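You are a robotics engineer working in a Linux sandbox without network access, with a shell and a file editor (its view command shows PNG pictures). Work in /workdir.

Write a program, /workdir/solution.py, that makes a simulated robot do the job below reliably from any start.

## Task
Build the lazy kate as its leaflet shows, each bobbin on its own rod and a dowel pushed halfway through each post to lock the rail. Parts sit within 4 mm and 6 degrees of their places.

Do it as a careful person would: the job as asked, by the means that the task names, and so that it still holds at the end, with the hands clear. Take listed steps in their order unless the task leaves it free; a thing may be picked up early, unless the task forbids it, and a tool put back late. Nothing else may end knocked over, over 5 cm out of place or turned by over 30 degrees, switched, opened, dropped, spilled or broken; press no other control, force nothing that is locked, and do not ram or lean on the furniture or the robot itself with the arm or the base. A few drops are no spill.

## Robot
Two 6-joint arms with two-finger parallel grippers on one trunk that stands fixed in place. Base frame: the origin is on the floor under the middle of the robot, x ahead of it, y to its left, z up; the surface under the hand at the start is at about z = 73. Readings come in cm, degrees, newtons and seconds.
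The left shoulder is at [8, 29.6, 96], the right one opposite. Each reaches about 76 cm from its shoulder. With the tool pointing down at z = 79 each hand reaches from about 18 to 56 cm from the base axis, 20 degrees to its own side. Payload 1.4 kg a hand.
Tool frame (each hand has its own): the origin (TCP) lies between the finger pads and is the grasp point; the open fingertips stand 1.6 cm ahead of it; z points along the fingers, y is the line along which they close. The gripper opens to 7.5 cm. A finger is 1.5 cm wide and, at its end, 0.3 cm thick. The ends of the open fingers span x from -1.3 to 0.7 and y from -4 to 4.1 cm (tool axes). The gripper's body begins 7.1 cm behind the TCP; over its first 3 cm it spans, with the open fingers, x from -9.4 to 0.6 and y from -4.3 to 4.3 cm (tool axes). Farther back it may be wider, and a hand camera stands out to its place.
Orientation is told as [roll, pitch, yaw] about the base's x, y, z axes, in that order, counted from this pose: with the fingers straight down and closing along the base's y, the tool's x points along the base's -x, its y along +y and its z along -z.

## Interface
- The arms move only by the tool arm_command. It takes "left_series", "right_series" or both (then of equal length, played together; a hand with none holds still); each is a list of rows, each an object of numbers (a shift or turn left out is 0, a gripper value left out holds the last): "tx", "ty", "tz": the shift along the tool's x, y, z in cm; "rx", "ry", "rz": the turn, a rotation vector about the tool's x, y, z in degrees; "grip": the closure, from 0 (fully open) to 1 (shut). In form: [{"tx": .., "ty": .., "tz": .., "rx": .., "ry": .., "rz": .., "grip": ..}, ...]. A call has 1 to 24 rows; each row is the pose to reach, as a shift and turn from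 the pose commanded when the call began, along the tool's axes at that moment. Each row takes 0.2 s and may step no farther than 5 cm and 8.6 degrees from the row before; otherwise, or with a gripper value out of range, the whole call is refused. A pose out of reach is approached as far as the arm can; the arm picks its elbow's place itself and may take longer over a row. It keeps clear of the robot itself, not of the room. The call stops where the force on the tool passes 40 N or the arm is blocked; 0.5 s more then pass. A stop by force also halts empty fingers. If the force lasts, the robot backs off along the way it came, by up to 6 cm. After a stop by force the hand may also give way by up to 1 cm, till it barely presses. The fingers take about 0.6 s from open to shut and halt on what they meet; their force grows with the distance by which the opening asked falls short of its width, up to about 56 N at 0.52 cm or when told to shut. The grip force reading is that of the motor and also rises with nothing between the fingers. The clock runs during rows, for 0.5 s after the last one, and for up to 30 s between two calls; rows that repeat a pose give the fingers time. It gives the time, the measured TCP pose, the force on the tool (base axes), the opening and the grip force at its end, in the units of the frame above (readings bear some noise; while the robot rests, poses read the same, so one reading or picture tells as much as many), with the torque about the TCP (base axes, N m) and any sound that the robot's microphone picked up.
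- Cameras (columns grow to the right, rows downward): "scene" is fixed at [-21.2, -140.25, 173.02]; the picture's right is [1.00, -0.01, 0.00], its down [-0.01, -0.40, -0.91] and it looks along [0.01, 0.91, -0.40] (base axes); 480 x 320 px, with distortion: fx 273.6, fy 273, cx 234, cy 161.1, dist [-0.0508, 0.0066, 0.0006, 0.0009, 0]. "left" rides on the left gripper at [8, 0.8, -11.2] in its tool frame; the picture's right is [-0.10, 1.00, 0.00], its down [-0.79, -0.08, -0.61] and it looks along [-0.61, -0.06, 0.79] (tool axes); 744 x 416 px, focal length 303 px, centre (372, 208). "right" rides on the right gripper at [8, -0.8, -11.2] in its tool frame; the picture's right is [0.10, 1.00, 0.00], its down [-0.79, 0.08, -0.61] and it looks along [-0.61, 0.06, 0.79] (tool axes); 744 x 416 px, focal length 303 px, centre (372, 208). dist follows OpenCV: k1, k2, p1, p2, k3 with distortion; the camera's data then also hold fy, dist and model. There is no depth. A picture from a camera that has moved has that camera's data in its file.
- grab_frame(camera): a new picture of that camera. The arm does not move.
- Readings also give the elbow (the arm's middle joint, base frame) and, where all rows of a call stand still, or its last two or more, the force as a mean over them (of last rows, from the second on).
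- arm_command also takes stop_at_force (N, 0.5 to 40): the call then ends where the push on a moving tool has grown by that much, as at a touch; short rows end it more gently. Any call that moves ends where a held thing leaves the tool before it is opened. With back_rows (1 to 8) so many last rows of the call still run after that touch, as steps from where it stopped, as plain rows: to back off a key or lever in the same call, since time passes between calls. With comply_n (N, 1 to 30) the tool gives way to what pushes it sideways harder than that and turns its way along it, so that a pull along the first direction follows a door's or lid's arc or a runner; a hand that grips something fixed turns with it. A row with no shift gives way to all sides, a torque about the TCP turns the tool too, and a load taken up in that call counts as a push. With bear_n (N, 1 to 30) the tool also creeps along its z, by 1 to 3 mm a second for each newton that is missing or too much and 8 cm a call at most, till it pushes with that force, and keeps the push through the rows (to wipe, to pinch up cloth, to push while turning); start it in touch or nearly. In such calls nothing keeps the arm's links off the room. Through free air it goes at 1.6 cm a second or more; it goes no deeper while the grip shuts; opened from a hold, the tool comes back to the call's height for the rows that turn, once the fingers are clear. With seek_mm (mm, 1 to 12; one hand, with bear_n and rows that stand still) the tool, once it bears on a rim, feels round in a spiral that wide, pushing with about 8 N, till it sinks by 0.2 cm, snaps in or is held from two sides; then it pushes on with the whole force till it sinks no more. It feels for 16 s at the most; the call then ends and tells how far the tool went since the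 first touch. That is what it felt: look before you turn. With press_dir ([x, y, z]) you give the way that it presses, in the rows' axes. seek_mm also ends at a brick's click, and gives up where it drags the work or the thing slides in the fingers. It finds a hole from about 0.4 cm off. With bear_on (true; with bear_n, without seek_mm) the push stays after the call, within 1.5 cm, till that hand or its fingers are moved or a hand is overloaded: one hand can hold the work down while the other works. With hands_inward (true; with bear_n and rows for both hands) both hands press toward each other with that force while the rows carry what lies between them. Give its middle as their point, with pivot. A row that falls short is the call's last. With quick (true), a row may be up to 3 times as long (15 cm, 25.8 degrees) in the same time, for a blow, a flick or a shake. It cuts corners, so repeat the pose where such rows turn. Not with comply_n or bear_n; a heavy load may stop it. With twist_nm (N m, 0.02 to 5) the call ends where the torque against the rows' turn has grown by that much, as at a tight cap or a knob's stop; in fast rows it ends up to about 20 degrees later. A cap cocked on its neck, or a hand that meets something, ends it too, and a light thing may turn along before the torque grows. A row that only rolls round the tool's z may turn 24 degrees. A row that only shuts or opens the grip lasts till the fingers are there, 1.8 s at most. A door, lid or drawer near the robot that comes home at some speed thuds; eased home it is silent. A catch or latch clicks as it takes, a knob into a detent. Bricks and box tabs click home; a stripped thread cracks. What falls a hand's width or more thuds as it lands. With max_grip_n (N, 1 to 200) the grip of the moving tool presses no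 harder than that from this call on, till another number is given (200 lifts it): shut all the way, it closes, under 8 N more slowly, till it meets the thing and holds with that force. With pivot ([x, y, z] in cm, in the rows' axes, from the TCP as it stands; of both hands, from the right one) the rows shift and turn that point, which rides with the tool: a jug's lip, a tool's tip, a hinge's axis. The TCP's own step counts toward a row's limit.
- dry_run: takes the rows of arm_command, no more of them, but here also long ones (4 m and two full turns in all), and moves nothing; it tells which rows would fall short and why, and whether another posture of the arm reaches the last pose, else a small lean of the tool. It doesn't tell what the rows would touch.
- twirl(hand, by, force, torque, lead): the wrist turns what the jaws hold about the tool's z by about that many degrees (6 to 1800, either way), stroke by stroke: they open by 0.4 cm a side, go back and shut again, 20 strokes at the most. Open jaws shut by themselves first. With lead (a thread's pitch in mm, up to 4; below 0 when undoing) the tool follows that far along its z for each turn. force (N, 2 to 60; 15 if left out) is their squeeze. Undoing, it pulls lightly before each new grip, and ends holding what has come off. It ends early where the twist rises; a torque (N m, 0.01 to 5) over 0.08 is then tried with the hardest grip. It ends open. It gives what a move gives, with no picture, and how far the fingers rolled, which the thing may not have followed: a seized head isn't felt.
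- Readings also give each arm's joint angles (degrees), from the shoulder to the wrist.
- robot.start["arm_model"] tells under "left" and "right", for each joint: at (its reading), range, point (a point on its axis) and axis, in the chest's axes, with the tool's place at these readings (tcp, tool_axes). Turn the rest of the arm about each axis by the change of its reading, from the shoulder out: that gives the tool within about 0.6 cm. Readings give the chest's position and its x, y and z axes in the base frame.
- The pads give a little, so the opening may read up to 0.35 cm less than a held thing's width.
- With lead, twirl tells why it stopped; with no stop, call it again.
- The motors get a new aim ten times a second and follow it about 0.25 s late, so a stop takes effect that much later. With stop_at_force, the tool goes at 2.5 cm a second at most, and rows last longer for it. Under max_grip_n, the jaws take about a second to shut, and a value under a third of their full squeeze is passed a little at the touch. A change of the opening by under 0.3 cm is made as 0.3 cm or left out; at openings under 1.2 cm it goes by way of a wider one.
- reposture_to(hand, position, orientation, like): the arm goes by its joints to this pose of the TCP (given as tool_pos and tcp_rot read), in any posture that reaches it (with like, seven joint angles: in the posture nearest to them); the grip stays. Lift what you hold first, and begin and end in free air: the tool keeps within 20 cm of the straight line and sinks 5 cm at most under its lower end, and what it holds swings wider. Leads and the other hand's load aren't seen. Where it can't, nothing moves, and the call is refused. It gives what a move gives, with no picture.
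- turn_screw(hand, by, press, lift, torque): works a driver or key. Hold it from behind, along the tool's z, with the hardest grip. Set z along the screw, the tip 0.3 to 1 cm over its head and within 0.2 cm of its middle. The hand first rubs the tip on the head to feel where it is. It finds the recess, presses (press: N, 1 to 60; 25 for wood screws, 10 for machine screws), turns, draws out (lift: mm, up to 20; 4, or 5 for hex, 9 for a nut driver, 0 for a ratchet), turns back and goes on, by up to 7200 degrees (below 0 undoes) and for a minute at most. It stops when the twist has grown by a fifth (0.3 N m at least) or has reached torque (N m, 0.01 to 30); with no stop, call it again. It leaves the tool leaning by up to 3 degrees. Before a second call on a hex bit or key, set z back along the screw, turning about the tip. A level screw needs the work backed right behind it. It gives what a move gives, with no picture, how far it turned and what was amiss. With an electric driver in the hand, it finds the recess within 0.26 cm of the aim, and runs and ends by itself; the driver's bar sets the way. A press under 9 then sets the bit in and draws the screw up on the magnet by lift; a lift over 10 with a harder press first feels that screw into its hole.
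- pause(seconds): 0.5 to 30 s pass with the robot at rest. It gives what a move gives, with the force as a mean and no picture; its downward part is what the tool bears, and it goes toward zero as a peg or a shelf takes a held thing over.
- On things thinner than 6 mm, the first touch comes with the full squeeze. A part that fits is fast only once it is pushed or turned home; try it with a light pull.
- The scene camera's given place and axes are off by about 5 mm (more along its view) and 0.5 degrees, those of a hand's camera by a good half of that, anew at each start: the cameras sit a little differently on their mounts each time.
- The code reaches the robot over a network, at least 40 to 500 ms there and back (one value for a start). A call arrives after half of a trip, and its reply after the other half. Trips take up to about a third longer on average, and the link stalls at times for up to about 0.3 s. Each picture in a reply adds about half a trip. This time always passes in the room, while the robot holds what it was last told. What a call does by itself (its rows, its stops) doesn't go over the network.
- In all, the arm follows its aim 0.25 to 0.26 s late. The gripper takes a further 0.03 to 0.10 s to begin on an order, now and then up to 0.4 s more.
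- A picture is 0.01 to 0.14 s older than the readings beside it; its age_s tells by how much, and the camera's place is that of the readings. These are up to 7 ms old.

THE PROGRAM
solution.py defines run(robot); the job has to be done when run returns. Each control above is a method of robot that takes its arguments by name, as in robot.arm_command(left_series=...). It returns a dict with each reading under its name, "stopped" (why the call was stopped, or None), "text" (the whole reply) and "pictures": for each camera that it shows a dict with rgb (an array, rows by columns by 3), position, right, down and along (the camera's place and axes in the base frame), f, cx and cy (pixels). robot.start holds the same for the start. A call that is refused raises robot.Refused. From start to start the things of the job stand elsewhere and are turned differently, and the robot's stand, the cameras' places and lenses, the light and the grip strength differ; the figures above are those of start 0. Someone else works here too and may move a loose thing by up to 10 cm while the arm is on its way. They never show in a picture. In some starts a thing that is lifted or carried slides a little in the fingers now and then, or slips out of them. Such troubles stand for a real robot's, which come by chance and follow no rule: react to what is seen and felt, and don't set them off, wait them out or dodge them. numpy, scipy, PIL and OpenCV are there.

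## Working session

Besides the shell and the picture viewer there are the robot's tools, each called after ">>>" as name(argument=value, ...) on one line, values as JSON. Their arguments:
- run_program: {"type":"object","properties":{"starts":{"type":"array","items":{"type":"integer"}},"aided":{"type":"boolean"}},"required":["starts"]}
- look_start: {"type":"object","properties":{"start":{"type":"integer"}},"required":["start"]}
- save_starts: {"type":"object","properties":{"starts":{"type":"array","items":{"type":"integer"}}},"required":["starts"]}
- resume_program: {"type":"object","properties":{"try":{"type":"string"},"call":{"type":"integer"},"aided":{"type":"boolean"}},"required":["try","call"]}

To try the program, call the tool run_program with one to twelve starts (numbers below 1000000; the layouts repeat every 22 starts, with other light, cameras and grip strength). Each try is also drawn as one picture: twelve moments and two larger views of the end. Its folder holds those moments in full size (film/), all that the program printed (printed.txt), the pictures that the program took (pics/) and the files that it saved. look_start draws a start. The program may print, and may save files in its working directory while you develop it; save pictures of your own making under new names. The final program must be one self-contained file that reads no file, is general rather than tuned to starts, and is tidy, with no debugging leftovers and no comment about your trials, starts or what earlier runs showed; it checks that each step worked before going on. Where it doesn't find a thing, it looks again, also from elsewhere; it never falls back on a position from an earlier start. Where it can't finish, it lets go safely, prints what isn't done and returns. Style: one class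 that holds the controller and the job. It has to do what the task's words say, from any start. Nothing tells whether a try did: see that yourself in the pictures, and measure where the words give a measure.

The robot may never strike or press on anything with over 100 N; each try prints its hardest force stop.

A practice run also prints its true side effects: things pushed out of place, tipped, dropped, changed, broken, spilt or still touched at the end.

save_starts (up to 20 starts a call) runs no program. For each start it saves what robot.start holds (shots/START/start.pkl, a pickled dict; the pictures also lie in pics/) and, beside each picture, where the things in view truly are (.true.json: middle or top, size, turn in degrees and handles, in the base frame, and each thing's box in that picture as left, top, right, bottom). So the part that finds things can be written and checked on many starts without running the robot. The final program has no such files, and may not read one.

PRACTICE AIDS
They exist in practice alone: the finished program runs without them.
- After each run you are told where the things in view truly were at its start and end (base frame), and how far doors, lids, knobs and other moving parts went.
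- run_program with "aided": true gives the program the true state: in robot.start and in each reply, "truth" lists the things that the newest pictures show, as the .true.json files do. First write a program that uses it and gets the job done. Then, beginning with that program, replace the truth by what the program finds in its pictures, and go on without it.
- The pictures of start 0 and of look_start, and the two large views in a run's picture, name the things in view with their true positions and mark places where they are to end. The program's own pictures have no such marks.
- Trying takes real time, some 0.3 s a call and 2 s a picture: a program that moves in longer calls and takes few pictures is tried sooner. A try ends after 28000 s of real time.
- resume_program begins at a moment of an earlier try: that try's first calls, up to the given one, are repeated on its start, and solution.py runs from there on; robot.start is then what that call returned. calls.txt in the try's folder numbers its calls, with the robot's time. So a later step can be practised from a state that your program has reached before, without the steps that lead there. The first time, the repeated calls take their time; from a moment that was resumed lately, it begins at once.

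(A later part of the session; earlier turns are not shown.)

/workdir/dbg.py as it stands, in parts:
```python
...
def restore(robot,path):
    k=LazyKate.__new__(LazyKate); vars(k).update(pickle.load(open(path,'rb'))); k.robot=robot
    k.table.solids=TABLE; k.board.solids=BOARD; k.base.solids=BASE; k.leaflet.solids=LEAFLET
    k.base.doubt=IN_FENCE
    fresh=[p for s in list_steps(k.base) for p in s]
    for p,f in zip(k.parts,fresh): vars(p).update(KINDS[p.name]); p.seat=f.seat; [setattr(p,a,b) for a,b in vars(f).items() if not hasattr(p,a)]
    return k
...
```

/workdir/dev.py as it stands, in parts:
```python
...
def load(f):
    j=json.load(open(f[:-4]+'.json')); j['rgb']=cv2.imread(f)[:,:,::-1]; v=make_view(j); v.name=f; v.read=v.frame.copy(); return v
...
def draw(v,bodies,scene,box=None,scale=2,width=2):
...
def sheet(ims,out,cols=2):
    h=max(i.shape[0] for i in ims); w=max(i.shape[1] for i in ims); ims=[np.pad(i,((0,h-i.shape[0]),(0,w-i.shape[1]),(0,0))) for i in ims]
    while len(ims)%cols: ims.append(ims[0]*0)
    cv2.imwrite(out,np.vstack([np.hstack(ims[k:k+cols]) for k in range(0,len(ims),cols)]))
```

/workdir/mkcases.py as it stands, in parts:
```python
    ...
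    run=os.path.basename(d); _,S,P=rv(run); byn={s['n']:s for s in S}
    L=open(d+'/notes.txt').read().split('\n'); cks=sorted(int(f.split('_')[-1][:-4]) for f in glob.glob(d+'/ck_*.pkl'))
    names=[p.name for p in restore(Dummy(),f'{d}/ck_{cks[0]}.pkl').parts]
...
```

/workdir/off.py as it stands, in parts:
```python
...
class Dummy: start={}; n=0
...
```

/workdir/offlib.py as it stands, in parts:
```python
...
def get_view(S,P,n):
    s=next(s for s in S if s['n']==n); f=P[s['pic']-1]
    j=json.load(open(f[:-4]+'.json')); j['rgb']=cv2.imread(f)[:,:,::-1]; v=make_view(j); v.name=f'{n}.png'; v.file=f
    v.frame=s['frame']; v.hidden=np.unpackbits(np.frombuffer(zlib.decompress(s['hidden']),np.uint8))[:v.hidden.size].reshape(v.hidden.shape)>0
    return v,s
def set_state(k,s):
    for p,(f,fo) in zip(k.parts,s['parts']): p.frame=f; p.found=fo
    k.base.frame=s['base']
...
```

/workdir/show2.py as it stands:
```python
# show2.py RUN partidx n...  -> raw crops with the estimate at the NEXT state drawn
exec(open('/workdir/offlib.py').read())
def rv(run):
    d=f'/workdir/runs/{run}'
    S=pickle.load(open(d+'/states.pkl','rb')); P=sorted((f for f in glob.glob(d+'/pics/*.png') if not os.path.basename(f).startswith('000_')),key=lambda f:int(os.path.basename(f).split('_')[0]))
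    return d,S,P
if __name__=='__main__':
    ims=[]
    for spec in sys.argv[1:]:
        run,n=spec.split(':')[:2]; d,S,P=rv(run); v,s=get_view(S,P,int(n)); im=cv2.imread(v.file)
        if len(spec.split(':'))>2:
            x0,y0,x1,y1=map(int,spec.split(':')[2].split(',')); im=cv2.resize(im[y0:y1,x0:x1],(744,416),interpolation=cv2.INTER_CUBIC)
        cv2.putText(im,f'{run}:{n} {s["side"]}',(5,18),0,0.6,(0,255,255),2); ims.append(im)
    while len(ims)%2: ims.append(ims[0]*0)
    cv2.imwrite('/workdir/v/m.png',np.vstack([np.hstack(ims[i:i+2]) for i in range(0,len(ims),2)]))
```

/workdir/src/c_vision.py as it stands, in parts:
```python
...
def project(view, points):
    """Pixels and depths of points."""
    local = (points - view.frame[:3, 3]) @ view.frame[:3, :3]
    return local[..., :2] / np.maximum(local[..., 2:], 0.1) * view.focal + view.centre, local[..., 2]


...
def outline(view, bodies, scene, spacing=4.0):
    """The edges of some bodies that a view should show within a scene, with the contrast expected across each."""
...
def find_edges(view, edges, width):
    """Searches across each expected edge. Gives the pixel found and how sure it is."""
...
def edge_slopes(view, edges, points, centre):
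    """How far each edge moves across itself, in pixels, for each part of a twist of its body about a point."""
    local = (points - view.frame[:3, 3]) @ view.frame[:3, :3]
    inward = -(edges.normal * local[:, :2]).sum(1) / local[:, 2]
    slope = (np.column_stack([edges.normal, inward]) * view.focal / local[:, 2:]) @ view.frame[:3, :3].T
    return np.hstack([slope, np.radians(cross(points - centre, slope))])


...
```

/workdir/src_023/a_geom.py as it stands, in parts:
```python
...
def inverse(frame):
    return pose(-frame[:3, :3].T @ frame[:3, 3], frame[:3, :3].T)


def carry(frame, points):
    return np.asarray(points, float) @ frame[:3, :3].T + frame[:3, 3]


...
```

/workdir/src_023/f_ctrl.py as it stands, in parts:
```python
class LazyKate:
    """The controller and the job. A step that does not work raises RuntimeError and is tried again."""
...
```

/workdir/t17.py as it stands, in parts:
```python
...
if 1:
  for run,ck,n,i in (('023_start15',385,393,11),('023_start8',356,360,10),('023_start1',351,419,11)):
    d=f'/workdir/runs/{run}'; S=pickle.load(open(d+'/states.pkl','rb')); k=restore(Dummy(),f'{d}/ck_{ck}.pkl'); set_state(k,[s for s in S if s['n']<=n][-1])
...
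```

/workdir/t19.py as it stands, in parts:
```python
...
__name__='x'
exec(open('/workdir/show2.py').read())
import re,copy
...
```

```bash
cd /workdir && python - <<'E'
import os,sys; os.environ['LIB']='1'; sys.argv=['','1']
exec(open('/workdir/t19.py').read())
d,S,P=rv('023_start12'); k=restore(Dummy(),d+'/ck_355.pkl'); ims=[]
set_state(k,next(s for s in S if s['n']==366)); p=k.parts[0]
for n in (359,360,362,377,378,381):
    v,s=get_view(S,P,n); c=project(v,carry(p.frame,10*Z))[0]; h=75; c=np.clip(c,h,(744-h,416-h)); ims.append(draw(v,[p],k.scene,(c[0]-h,c[1]-h,c[0]+h,c[1]+h),3.4)); print(n,s['side'],v.frame[:3,3])
sheet(ims,'v/m.png',3)
E
sed -n '/^def draw/,$p' dev.py
```

```text
359 right [-24.01  -7.1   29.32]
360 right [-24.01  -7.1   29.31]
362 right [-24.02  -7.09  29.31]
377 left [ 1.63 13.08 25.94]
378 right [-32.43  -7.2   27.1 ]
381 right [-32.42  -7.18  27.11]
def draw(v,bodies,scene,box=None,scale=2,width=2):
    im=cv2.resize(v.rgb[:,:,::-1].astype(np.uint8),None,fx=scale,fy=scale,interpolation=cv2.INTER_CUBIC)
    e=outline(v,bodies,scene)
    if len(e.points):
        px=project(v,e.points)[0]; f,s=find_edges(v,e,width); ok=(np.abs(((f-px)*e.normal).sum(1))<1.2)&(s>.3)
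        for p,o,k in zip(px,ok,e.kind): cv2.circle(im,tuple(((p+.5)*scale*16-8).astype(int)),14 if scale>1.5 else 8,((0,255,0) if k!=1 else (255,255,0)) if o else (255,0,255),-1,cv2.LINE_AA,4)
    if box: im=im[int(max(box[1],0)*scale):int(box[3]*scale),int(max(box[0],0)*scale):int(box[2]*scale)]
    im=im.copy(); cv2.putText(im,os.path.basename(getattr(v,'name',''))[:-4],(4,14),0,.5,(0,255,255),1)
    return im
def sheet(ims,out,cols=2):
    h=max(i.shape[0] for i in ims); w=max(i.shape[1] for i in ims); ims=[np.pad(i,((0,h-i.shape[0]),(0,w-i.shape[1]),(0,0))) for i in ims]
    while len(ims)%cols: ims.append(ims[0]*0)
    cv2.imwrite(out,np.vstack([np.hstack(ims[k:k+cols]) for k in range(0,len(ims),cols)]))
```

View /workdir/v/m.png

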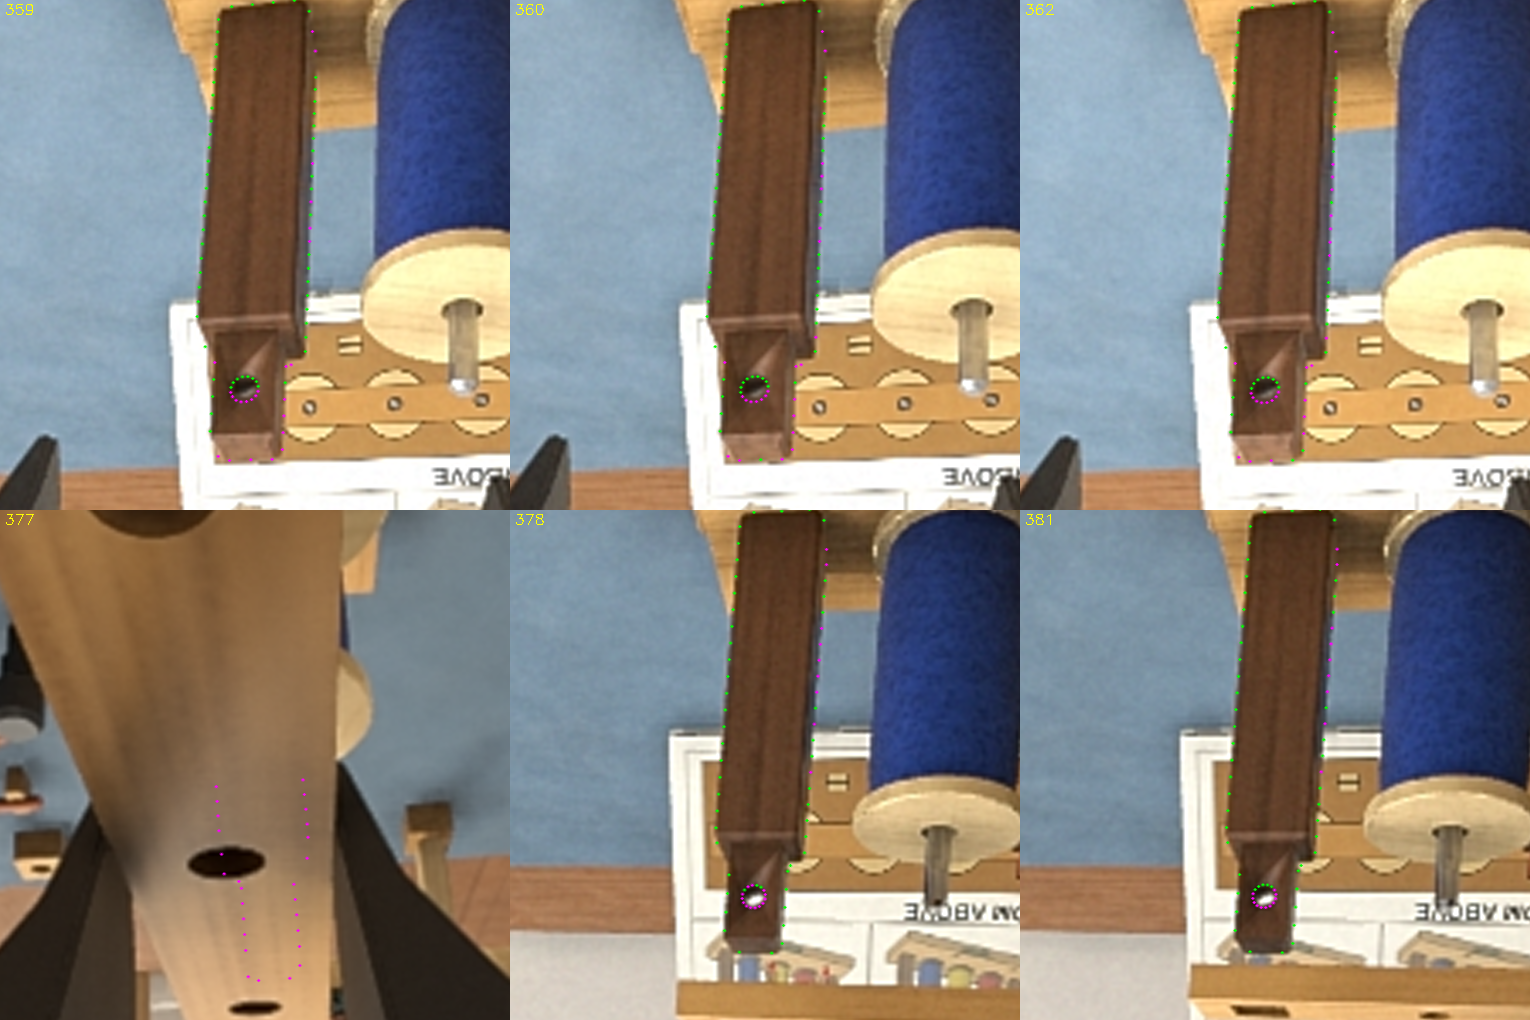

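```bash
cd /workdir && for r in 023_start3 023_start5 023_start6 023_start7; do echo $r; awk '/STEP rail/{f=1} /STEP dowel/{f=0} f' runs/$r/notes.txt | grep -E "OFF|CONFIRM|SURVEY|sight post" | sed -e 's/| host est/|/; s/doubt.*//' | cut -c1-170 | awk '/OFF/{n++} n<5' | tail -12; done
```

```text
023_start3
[421] SURVEY 4 [-0.01  0.01  0.  ] est [  1.27 -12.9    8.67] true [  1.3 -12.8   8.8] tilt 0
[435] sight post True 0.61 101 [ 0.2  -0.07  0.    0.31  1.39 -1.04] 
[435] OFF height=4.70 aside=0.30 angle=1.28 est [ 1.11 -0.11 18.88] true [ 1.1  0.  18.9] tilt 0 | [  1.4  -12.87   8.7 ] true [  1.3 -12.8   8.8] tilt 0 
[438] OFF height=4.11 aside=0.06 angle=0.62 est [ 1.48 -0.11 18.29] true [ 1.4  0.  18.3] tilt 1 | [  1.42 -12.88   8.7 ] true [  1.3 -12.8   8.8] tilt 0 
[441] sight post True 0.71 94 [ 0.21 -0.32 -0.    2.34  1.35 -1.57] scan
[441] sight post True 0.91 64 [ 0.34 -0.22 -0.01  1.59  2.24  1.14] scan
[441] OFF height=2.86 aside=0.22 angle=3.23 est [ 1.53 -0.65 17.04] true [ 1.5 -0.6 17. ] tilt 3 | [  1.41 -13.12   8.7 ] true [  1.3 -13.1   8.8] tilt 2 
[444] sight post True 0.72 94 [ 0.2  -0.34 -0.    2.46  1.35 -1.62] 
[444] sight post True 0.93 56 [ 0.5  -0.16  0.    1.21  3.33  0.82] 
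[444] OFF height=2.66 aside=0.42 angle=4.26 est [ 1.53 -0.76 16.85] true [ 1.5 -0.6 16.8] tilt 4 | [  1.4  -13.14   8.7 ] true [  1.3 -13.1   8.8] tilt 2 
[447] sight post True 0.71 95 [ 0.19 -0.32 -0.    2.33  1.24 -1.59] 
[447] sight post True 0.95 56 [ 0.54 -0.19  0.    1.44  3.63  0.93] scan
023_start5
[400] SURVEY 5 [-0.03  0.01  0.  ] est [  1.26 -12.86   8.7 ] true [  1.3 -12.9   8.8] tilt 0
[414] OFF height=5.09 aside=0.10 angle=1.08 est [ 1.13 -0.1  19.28] true [ 1.1 -0.1 19.3] tilt 1 | [  1.26 -12.86   8.69] true [  1.3 -12.9   8.8] tilt 0 
[417] OFF height=4.10 aside=0.07 angle=0.33 est [ 1.27 -0.03 18.29] true [ 1.2  0.  18.3] tilt 1 | [  1.28 -12.86   8.68] true [  1.3 -12.9   8.8] tilt 0 
[420] sight post True 0.83 58 [ 0.28 -0.22  0.    1.33  1.98 -0.58] scan
[420] sight post True 0.78 76 [ 0.15 -0.06 -0.   -0.05  0.91  1.2 ] 
[420] OFF height=2.28 aside=0.48 angle=0.46 est [ 1.17 -0.01 16.47] true [ 1.2  0.  16.4] tilt 1 | [  1.48 -13.02   8.7 ] true [  1.3 -12.8   8.8] tilt 0 
[423] sight post True 0.62 66 [ 0.17 -0.03 -0.01  0.28  1.11  0.09] scan
[423] sight post True 0.72 109 [ 0.1  -0.09  0.01  0.19  0.51  1.2 ] 
[423] OFF height=0.13 aside=0.07 angle=0.20 est [ 1.47 -0.05 14.33] true [ 1.5  0.  14.3] tilt 1 | [  1.37 -12.83   8.69] true [  1.4 -12.9   8.8] tilt 1 
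[427] sight post True 0.72 67 [ 0.3  -0.21  0.01  1.42  2.02 -0.44] scan
[427] sight post True 0.74 106 [ 0.04 -0.09 -0.    0.24  0.13  1.33] 
[427] CONFIRM rail True height=-0.00 aside=0.17 angle=0.97 est [ 1.34 -0.1  14.2 ] true [ 1.3  0.  14.2] tilt 0 axial 0.01
023_start6
[410] SURVEY 5 [-0.04  0.01  0.  ] est [  1.17 -12.82   8.68] true [  1.2 -12.8   8.8] tilt 0
[411] sight post True 0.77 474 [-0.03 -0.03 -0.02 -0.   -0.29 -0.55] 
[411] sight post True 0.86 515 [ 0.03 -0.05  0.03 -0.11 -0.04 -2.1 ] 
[411] SURVEY 6 [-0.04  0.01  0.  ] est [  1.17 -12.83   8.68] true [  1.2 -12.8   8.8] tilt 0
[425] OFF height=4.84 aside=0.23 angle=0.90 est [ 1.12  0.2  19.04] true [ 1.   0.2 19.1] tilt 1 | [  1.18 -12.82   8.67] true [  1.2 -12.8   8.8] tilt 0 
[428] OFF height=3.84 aside=0.13 angle=0.16 est [ 1.13  0.1  18.04] true [ 1.1  0.1 18.1] tilt 0 | [  1.18 -12.82   8.67] true [  1.2 -12.8   8.8] tilt 0 
[431] OFF height=4.18 aside=0.06 angle=0.29 est [ 1.24 -0.02 18.38] true [ 1.2  0.  18.4] tilt 1 | [  1.19 -12.83   8.68] true [  1.2 -12.8   8.8] tilt 0 
[434] sight post True 0.77 75 [ 0.07 -0.08 -0.    0.4   0.59 -0.73] 
[434] sight post True 0.93 67 [ 0.08 -0.02 -0.   -0.05  0.17 -0.07] 
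[434] OFF height=2.44 aside=0.24 angle=0.50 est [ 1.09 -0.1  16.63] true [ 1.1 -0.1 16.6] tilt 0 | [  1.27 -12.88   8.7 ] true [  1.1 -12.9   8.8] tilt 1 
[437] sight post True 0.69 115 [-0.   -0.05 -0.03  0.08 -0.22 -0.81] 
[437] sight post True 0.9 78 [ 0.03 -0.07  0.    0.3  -0.31 -0.31] 
023_start7
[379] SURVEY 5 [-0.03  0.01  0.  ] est [  1.23 -12.84   8.72] true [  1.3 -12.9   8.8] tilt 0
[394] OFF height=4.97 aside=0.21 angle=1.59 est [ 1.07  0.14 19.18] true [ 1.1  0.1 19.2] tilt 1 | [  1.23 -12.85   8.71] true [  1.3 -12.9   8.8] tilt 0 
[397] OFF height=4.06 aside=0.08 angle=0.35 est [ 1.28  0.   18.27] true [ 1.3  0.  18.3] tilt 1 | [  1.23 -12.85   8.71] true [  1.3 -12.9   8.8] tilt 0 
[400] sight post True 0.92 71 [ 0.22 -0.08  0.    0.37  1.42 -1.22] 
[400] sight post True 0.95 65 [ 0.13  0.06 -0.   -0.39  0.56  0.5 ] 
[400] OFF height=2.47 aside=0.26 angle=0.58 est [ 1.24 -0.02 16.67] true [ 1.3  0.  16.7] tilt 1 | [  1.42 -12.88   8.7 ] true [  1.3 -12.9   8.8] tilt 0 
[403] sight post True 0.76 109 [ 0.16 -0.05 -0.02  0.06  0.78 -1.35] 
[403] sight post True 0.91 77 [ 0.02 -0.02  0.    0.27 -0.46  0.31] 
[403] OFF height=0.05 aside=0.08 angle=0.55 est [ 1.38 -0.03 14.24] true [ 1.4  0.  14.2] tilt 1 | [  1.36 -12.85   8.68] true [  1.4 -12.9   8.8] tilt 1 
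[407] sight post True 0.79 109 [ 0.06 -0.06 -0.03  0.15  0.04 -1.5 ] scan
[407] sight post True 0.91 77 [ 0.01 -0.02  0.01  0.32 -0.46  0.32] 
[407] CONFIRM rail True height=0.00 aside=0.12 angle=0.21 est [ 1.33 -0.03 14.2 ] true [ 1.3  0.  14.2] tilt 0 axial 0.01
```

```bash
cd /workdir && cat > t21.py <<'E'
__name__='x'
exec(open('/workdir/show2.py').read())
import re
from scipy.optimize import least_squares
LazyKate.note=lambda s,*a:None
data=[]
for run in ('023_start3','023_start12','023_start5','023_start6','023_start7','023_start1','023_start15'):
    d,S,P=rv(run); cks=sorted(int(f.split('_')[-1][:-4]) for f in glob.glob(d+'/ck_*.pkl'))
    k=restore(Dummy(),f'{d}/ck_{cks[11]}.pkl')
    for s in [s for s in S if cks[2]<s['n']<cks[11]+8][::7]:
        v,s=get_view(S,P,s['n']); set_state(k,s); v.rgb=v.rgb.astype(np.float32)
        for p in k.parts[:2]:
            p.frame=k.base.frame@p.seat
            e=outline(v,[p],k.scene,3.0)
            if len(e.points)<60: continue
            dist=np.linalg.norm(v.frame[:3,3]-carry(p.frame,p.middle))
            if dist>36: continue
            f,sure=find_edges(v,e,3); miss=((f-project(v,e.points)[0])*e.normal).sum(1)
            sl=edge_slopes(v,e,e.points,np.zeros(3))[:,:3]; loc=carry(inverse(p.frame),e.points)
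            data.append((loc,e.kind,miss,sure,sl))
print(len(data))
loc,kind,miss,sure,sl=[np.concatenate(x) for x in zip(*data)]; vid=np.concatenate([[i]*len(d[0]) for i,d in enumerate(data)])
body_=(loc[:,2]<13.1)&(kind!=2)&((np.abs(loc[:,0])>0.8)|(np.abs(loc[:,1])>1.0)); ten=(loc[:,2]>13.0)&~body_&(kind!=2); hole_=kind==2
A=np.column_stack([body_*np.sign(loc[:,0])*(np.abs(loc[:,0])>0.9)*sl[:,0],body_*np.sign(loc[:,1])*(np.abs(loc[:,1])>1.1)*sl[:,1],body_*(loc[:,2]>12.75)*sl[:,2],body_*(loc[:,2]<2.05)*sl[:,2],
  ten*np.sign(loc[:,0])*(np.abs(loc[:,0])>0.6)*sl[:,0],ten*np.sign(loc[:,1])*(np.abs(loc[:,1])>0.8)*sl[:,1],ten*(loc[:,2]>16.1)*sl[:,2],hole_*sl[:,2],sl[:,0],sl[:,1],sl[:,0]*loc[:,2]/16])
ok=(sure>0.4)&(kind!=1)
r=least_squares(lambda x:(A[ok]@x-miss[ok]),np.zeros(A.shape[1]),loss='cauchy',f_scale=0.7)
np.set_printoptions(precision=3)
for n,x,c in zip('bodyx bodyy shoulder foot tenx teny top hole dx dy leanx'.split(),r.x,(A[ok]!=0).sum(0)): print(n,round(x,3),c)
E
python t21.py; grep -h -A8 '"end post"' shots/0/pics/000_scene.true.json | head -30; python - <<'E'
import json
for t in json.load(open('/workdir/shots/0/pics/000_scene.true.json'))['things']:
    if any(k in t['name'] for k in('post','base','rail','dowel')): print(t)
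E
```

```text
126
bodyx -0.011 8531
bodyy -0.016 8406
shoulder -0.021 389
foot 0.029 952
tenx 0.015 2355
teny -0.007 2288
top 0.057 551
hole -0.002 786
dx -0.016 12428
dy -0.006 12428
leanx 0.033 12428
{"time_s": 0.0, "things": [{"name": "steel bobbin rod", "centre": [56.5, 45.0, 81.4], "size": [0.8, 0.8, 15.0], "yaw": -90.0, "tilt": 0, "foot_top_z": [73.9, 88.9]}, {"name": "leather brake washer", "centre": [36.5, 46.0, 74.9], "size": [4.2, 4.0, 0.5], "yaw": -90.0, "tilt": 0, "foot_top_z": [74.7, 75.2]}, {"name": "red plying bobbin", "centre": [66.3, -20.8, 78.9], "size": [5.6, 5.3, 10.0], "yaw": -77.0, "tilt": 0, "foot_top_z": [73.9, 83.9], "box": [381, 216, 396, 236]}, {"name": "steel bobbin rod", "centre": [56.5, 38.5, 81.4], "size": [0.8, 0.8, 15.0], "yaw": -90.0, "tilt": 0, "foot_top_z": [73.9, 88.9]}, {"name": "leather brake washer", "centre": [36.5, 38.5, 74.9], "size": [4.2, 4.0, 0.5], "yaw": -90.0, "tilt": 0, "foot_top_z": [74.7, 75.2]}, {"name": "yellow plying bobbin", "centre": [59.4, -11.7, 78.9], "size": [5.6, 5.3, 10.0], "yaw": 57.0, "tilt": 0, "foot_top_z": [73.9, 83.9], "box": [363, 206, 376, 226]}, {"name": "steel bobbin rod", "centre": [56.5, 32.0, 81.4], "size": [0.8, 0.8, 15.0], "yaw": -90.0, "tilt": 0, "foot_top_z": [73.9, 88.9]}, {"name": "leather brake washer", "centre": [36.5, 31.0, 74.9], "size": [4.2, 4.0, 0.5], "yaw": -90.0, "tilt": 0, "foot_top_z": [74.7, 75.2]}, {"name": "blue plying bobbin", "centre": [50.0, -17.8, 78.9], "size": [5.6, 5.3, 10.0], "yaw": 162.0, "tilt": 0, "foot_top_z": [73.9, 83.9], "box": [351, 213, 364, 234]}, {"name": "end post", "centre": [46.5, 43.0, 82.3], "size": [2.8, 2.4, 16.4], "yaw": -90.0, "tilt": 0, "foot_top_z": [74.1, 90.5]}, {"name": "locking dowel", "centre": [34.0, -16.0, 75.4], "size": [0.7, 6.4, 0.7], "yaw":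 -90.0, "tilt": 0, "foot_top_z": [75.1, 75.8]}, {"name": "end post", "centre": [46.5, 34.0, 82.3], "size": [2.8, 2.4, 16.4], "yaw": -90.0, "tilt": 0, "foot_top_z": [74.1, 90.5]}, {"name": "locking dowel", "centre": [34.0, -22.0, 75.4], "size": [0.7, 6.4, 0.7], "yaw": -90.0, "tilt": 0, "foot_top_z": [75.1, 75.8]}, {"name": "top rail", "centre": [32.5, 8.0, 75.3], "size": [30.0, 3.0, 1.2], "yaw": -90.0, "tilt": 0, "foot_top_z": [74.7, 75.9], "box": [305, 191, 323, 219]}, {"name": "wooden yarn guide", "centre": [56.5, -29.0, 78.3], "size": [1.9, 1.4, 8.5], "yaw": -90.0, "tilt": 0, "foot_top_z": [74.1, 82.6], "box": [376, 230, 381, 242]}, {"name": "black tension peg", "centre": [44.3, -31.5, 76.2], "size": [2.2, 2.2, 4.7], "yaw": 7.0, "tilt": 0, "foot_top_z": [73.9, 78.6], "box": [355, 240, 360, 248]}]}
{'name': 'end post', 'centre': [46.5, 43.0, 82.3], 'size': [2.8, 2.4, 16.4], 'yaw': -90.0, 'tilt': 0, 'foot_top_z': [74.1, 90.5]}
{'name': 'locking dowel', 'centre': [34.0, -16.0, 75.4], 'size': [0.7, 6.4, 0.7], 'yaw': -90.0, 'tilt': 0, 'foot_top_z': [75.1, 75.8]}
{'name': 'end post', 'centre': [46.5, 34.0, 82.3], 'size': [2.8, 2.4, 16.4], 'yaw': -90.0, 'tilt': 0, 'foot_top_z': [74.1, 90.5]}
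{'name': 'locking dowel', 'centre': [34.0, -22.0, 75.4], 'size': [0.7, 6.4, 0.7], 'yaw': -90.0, 'tilt': 0, 'foot_top_z': [75.1, 75.8]}
{'name': 'top rail', 'centre': [32.5, 8.0, 75.3], 'size': [30.0, 3.0, 1.2], 'yaw': -90.0, 'tilt': 0, 'foot_top_z': [74.7, 75.9], 'box': [305, 191, 323, 219]}
```

```bash
cd /workdir && wc -l src/* && cat src/a_*.py src/b_*.py
```

```text
    71 src/a_geom.py
    93 src/b_model.py
   323 src/c_vision.py
   286 src/d_arm.py
   132 src/e_errors.py
   304 src/e_parts.py
   181 src/f_ctrl.py
   244 src/g_see.py
   182 src/h_grasp.py
   223 src/i_job.py
  2039 total
"""Builds the lazy kate with two soft arms, guided by their hand cameras.

Lengths are in cm and angles in degrees. Poses are 4 x 4 matrices. The kit's frame has its origin on the mat
under the middle of the base, with x towards the leaflet, y to the left and z up.
"""
from types import SimpleNamespace

import cv2
import numpy as np
from scipy.sparse.csgraph import dijkstra
from scipy.spatial.transform import Rotation

X, Y, Z = np.eye(3)


# ---------------------------------------------------------------- poses

def turn(vector):
    """Rotation matrix of a rotation vector in degrees."""
    return cv2.Rodrigues(np.radians(np.asarray(vector, float)))[0]


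def turn_of(matrix):
    """Rotation vector, in degrees, of a rotation matrix or of a pose."""
    return Rotation.from_matrix(matrix[:3, :3]).as_rotvec(degrees=True)


def pose(place=(0, 0, 0), axes=None):
    result = np.eye(4)
    result[:3, 3] = place
    if axes is not None:
        result[:3, :3] = axes
    return result


def inverse(frame):
    return pose(-frame[:3, :3].T @ frame[:3, 3], frame[:3, :3].T)


def carry(frame, points):
    return np.asarray(points, float) @ frame[:3, :3].T + frame[:3, 3]


def shifted(frame, shift):
    return pose(frame[:3, 3] + shift, frame[:3, :3])


def twisted(frame, twist, centre):
    """The frame after a shift (twist[:3]) and a turn (twist[3:]) about a point."""
    axes = turn(twist[3:])
    return pose(centre + twist[:3] - axes @ centre, axes) @ frame


def twist_between(start, end, centre):
    """The twist about a point that brings one frame to another."""
    motion = end @ inverse(start)
    return np.r_[carry(motion, centre) - centre, turn_of(motion)]


def unit(vectors):
    return vectors / np.maximum(np.linalg.norm(vectors, axis=-1, keepdims=True), 1e-9)


def cross(a, b):
    return a[..., [1, 2, 0]] * b[..., [2, 0, 1]] - a[..., [2, 0, 1]] * b[..., [1, 2, 0]]


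def angle_between(a, b):
    return float(np.degrees(np.arccos(np.clip(unit(a) @ unit(b), -1, 1))))


# ---------------------------------------------------------------- the kit's shapes

COLOURS = {
    'mat': (116, 135, 152), 'table': (160, 108, 72), 'pine': (225, 172, 100), 'walnut': (100, 60, 38),
    'leather': (115, 68, 50), 'cherry': (195, 115, 70), 'steel': (130, 112, 96), 'maple': (220, 195, 140),
    'red': (140, 38, 36), 'yellow': (180, 150, 28), 'blue': (36, 52, 112), 'black': (50, 50, 51),
    'ring': (150, 125, 70), 'paper': (235, 228, 210), 'hole': (60, 42, 26), 'room': (200, 188, 175),
}


def block(colour, centre, size, bevel=0.0, axes=None, edges=True):
    return SimpleNamespace(kind='block', colour=colour, frame=pose(centre, axes), half=np.array(size) / 2,
                           bevel=bevel, edges=edges)


def cylinder(colour, centre, diameter, length, bevel=0.0, axes=None, edges=True):
    solid = block(colour, centre, (diameter, diameter, length), bevel, axes, edges)
    solid.kind = 'cylinder'
    return solid


def hole(centre, size, axes=None):
    """The mouth of a hole in a face: round for one size, else rectangular."""
    half = np.r_[np.broadcast_to(size, 2), 0] / 2
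    return SimpleNamespace(kind='slot' if np.ndim(size) else 'bore', colour='hole', frame=pose(centre, axes),
                           half=half, bevel=0.0, edges=True)


def body(name, solids, frame=None):
    return SimpleNamespace(name=name, solids=solids, frame=np.eye(4) if frame is None else frame)


def without(things, unwanted):
    return [thing for thing in things if not any(thing is other for other in unwanted)]


FLIP = turn((180, 0, 0))
BASE_TOP = 2.4
ROW_X = 1.2
POST_Y = 12.8
ROD_Y = 7.0
CROSS_HOLE = 14.7
GUIDE_HOLE = (-3.7, -3.5)
PEG_HOLE = (-3.5, 10.0)
POST_STANDS = [(0, 26), (0, 35)]
ROD_STANDS = [(10, 24), (10, 30.5), (10, 37)]
WASHER_STANDS = [(-10, 23), (-10, 30.5), (-10, 38)]
DOWEL_STANDS = [(-12.5, -24), (-12.5, -30)]
GUIDE_STAND = (10, -37)
PEG_STAND = (-11, -37)
RAIL_STAND = (-14, 0)

BASE = [block('pine', (0, 0, 1.2), (11.2, 31, 2.4)),
        *[hole((ROW_X, y, BASE_TOP), (1.42, 1.82)) for y in (-POST_Y, POST_Y)],
        *[hole((ROW_X, y, BASE_TOP), 0.78) for y in (-ROD_Y, 0, ROD_Y)],
        hole((*GUIDE_HOLE, BASE_TOP), (0.83, 1.23)), hole((*PEG_HOLE, BASE_TOP), 1.03)]
BOARD = [block('mat', (9, 0, -0.45), (58, 86, 0.9)),
         block('pine', (-6.05, 0, 0.3), (0.7, 18.6, 0.6)),
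         *[block('pine', (0, y, 0.3), (6.7, 0.75, 0.6)) for y in (-15.97, 15.97)],
         *[block('pine', (x, y, 1.0), (2.9, 3.3, 2.0)) for x, y in POST_STANDS],
         *[block('pine', (x, y, 1.5), (2.3, 2.3, 3.0)) for x, y in ROD_STANDS],
         block('pine', (*GUIDE_STAND, 0.85), (2.3, 2.7, 1.7)),
         block('pine', (*PEG_STAND, 0.85), (2.5, 2.5, 1.7)), hole((*PEG_STAND, 1.7), 1.1),
         *[block('pine', (x + dx, y, 0.72), (0.8, 1.9, 1.44), edges=False) for x, y in DOWEL_STANDS for dx in (-2, 2)],
         *[block('pine', (x, y, 0.4), (2.2, 2.2, 0.8), edges=False) for x, y in WASHER_STANDS],
         *[block('pine', (RAIL_STAND[0], y, 0.4), (3.6, 0.8, 0.8), edges=False) for y in (-10, 10)]]
POST = [block('walnut', (0, 0, 0.9), (1.4, 1.8, 1.8)), block('walnut', (0, 0, 7.4), (2.38, 2.78, 11.2), 0.15),
        block('walnut', (0, 0, 14.6), (1.4, 1.8, 3.2), 0.05),
        *[hole((0.7 * side, 0, CROSS_HOLE), 0.78, turn((0, 90 * side, 0))) for side in (-1, 1)]]
ROD = [cylinder('steel', (0, 0, 7.5), 0.78, 15, 0.2)]
WASHER = [cylinder('leather', (0, 0, 0.25), 4.18, 0.5), hole((0, 0, 0.5), 0.95), hole((0, 0, 0), 0.95, FLIP)]
DOWEL = [cylinder('cherry', (0, 0, 3.2), 0.7, 6.4, 0.1)]
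RAIL = [block('pine', (0, 0, 0.6), (3, 30, 1.2)),
        *[hole((0, y, z), size, axes) for z, axes in ((1.2, None), (0, FLIP)) for y, size in
          ((-POST_Y, (1.49, 1.88)), (-ROD_Y, 1.06), (0, 1.06), (ROD_Y, 1.06), (POST_Y, (1.49, 1.88)))]]
GUIDE = [block('maple', (0, 0, 0.75), (0.8, 1.2, 1.5)), block('maple', (0, 0, 4.05), (1.38, 1.8, 5.1), 0.15),
         cylinder('ring', (0, 0, 7.55), 1.8, 0.25, axes=turn((0, 90, 0)), edges=False)]
PEG = [cylinder('black', (0, 0, 0.8), 0.97, 1.6, 0.1), cylinder('black', (0, 0, 2.15), 1.38, 1.3, 0.1),
       cylinder('black', (0, 0, 3.7), 2.18, 2.0, 0.3)]


def bobbin_shape(colour):
    return [cylinder('maple', (0, 0, 0.25), 5.58, 0.5), cylinder(colour, (0, 0, 5), 4.82, 9, 0.5),
            cylinder('maple', (0, 0, 9.75), 5.58, 0.5), hole((0, 0, 10), 0.85), hole((0, 0, 0), 0.85, FLIP)]


TABLE = [block('table', (18.5, 0, -2.4), (79, 126, 3), edges=False), block('room', (0, 75, 30), (120, 20, 80), edges=False)]
LEAFLET = [block('paper', (28.1, 0, 13.25), (0.6, 42, 32.6), axes=turn((0, 35.6, 0)), edges=False)]
TRUNK = [block('black', (1, 0, 70), (26, 92, 40)), block('black', (-2, 0, 120), (10, 10, 70))]
KIT_GUESS = (44, 3, 73.9)
LOOSE_HEIGHT = 11.0
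```

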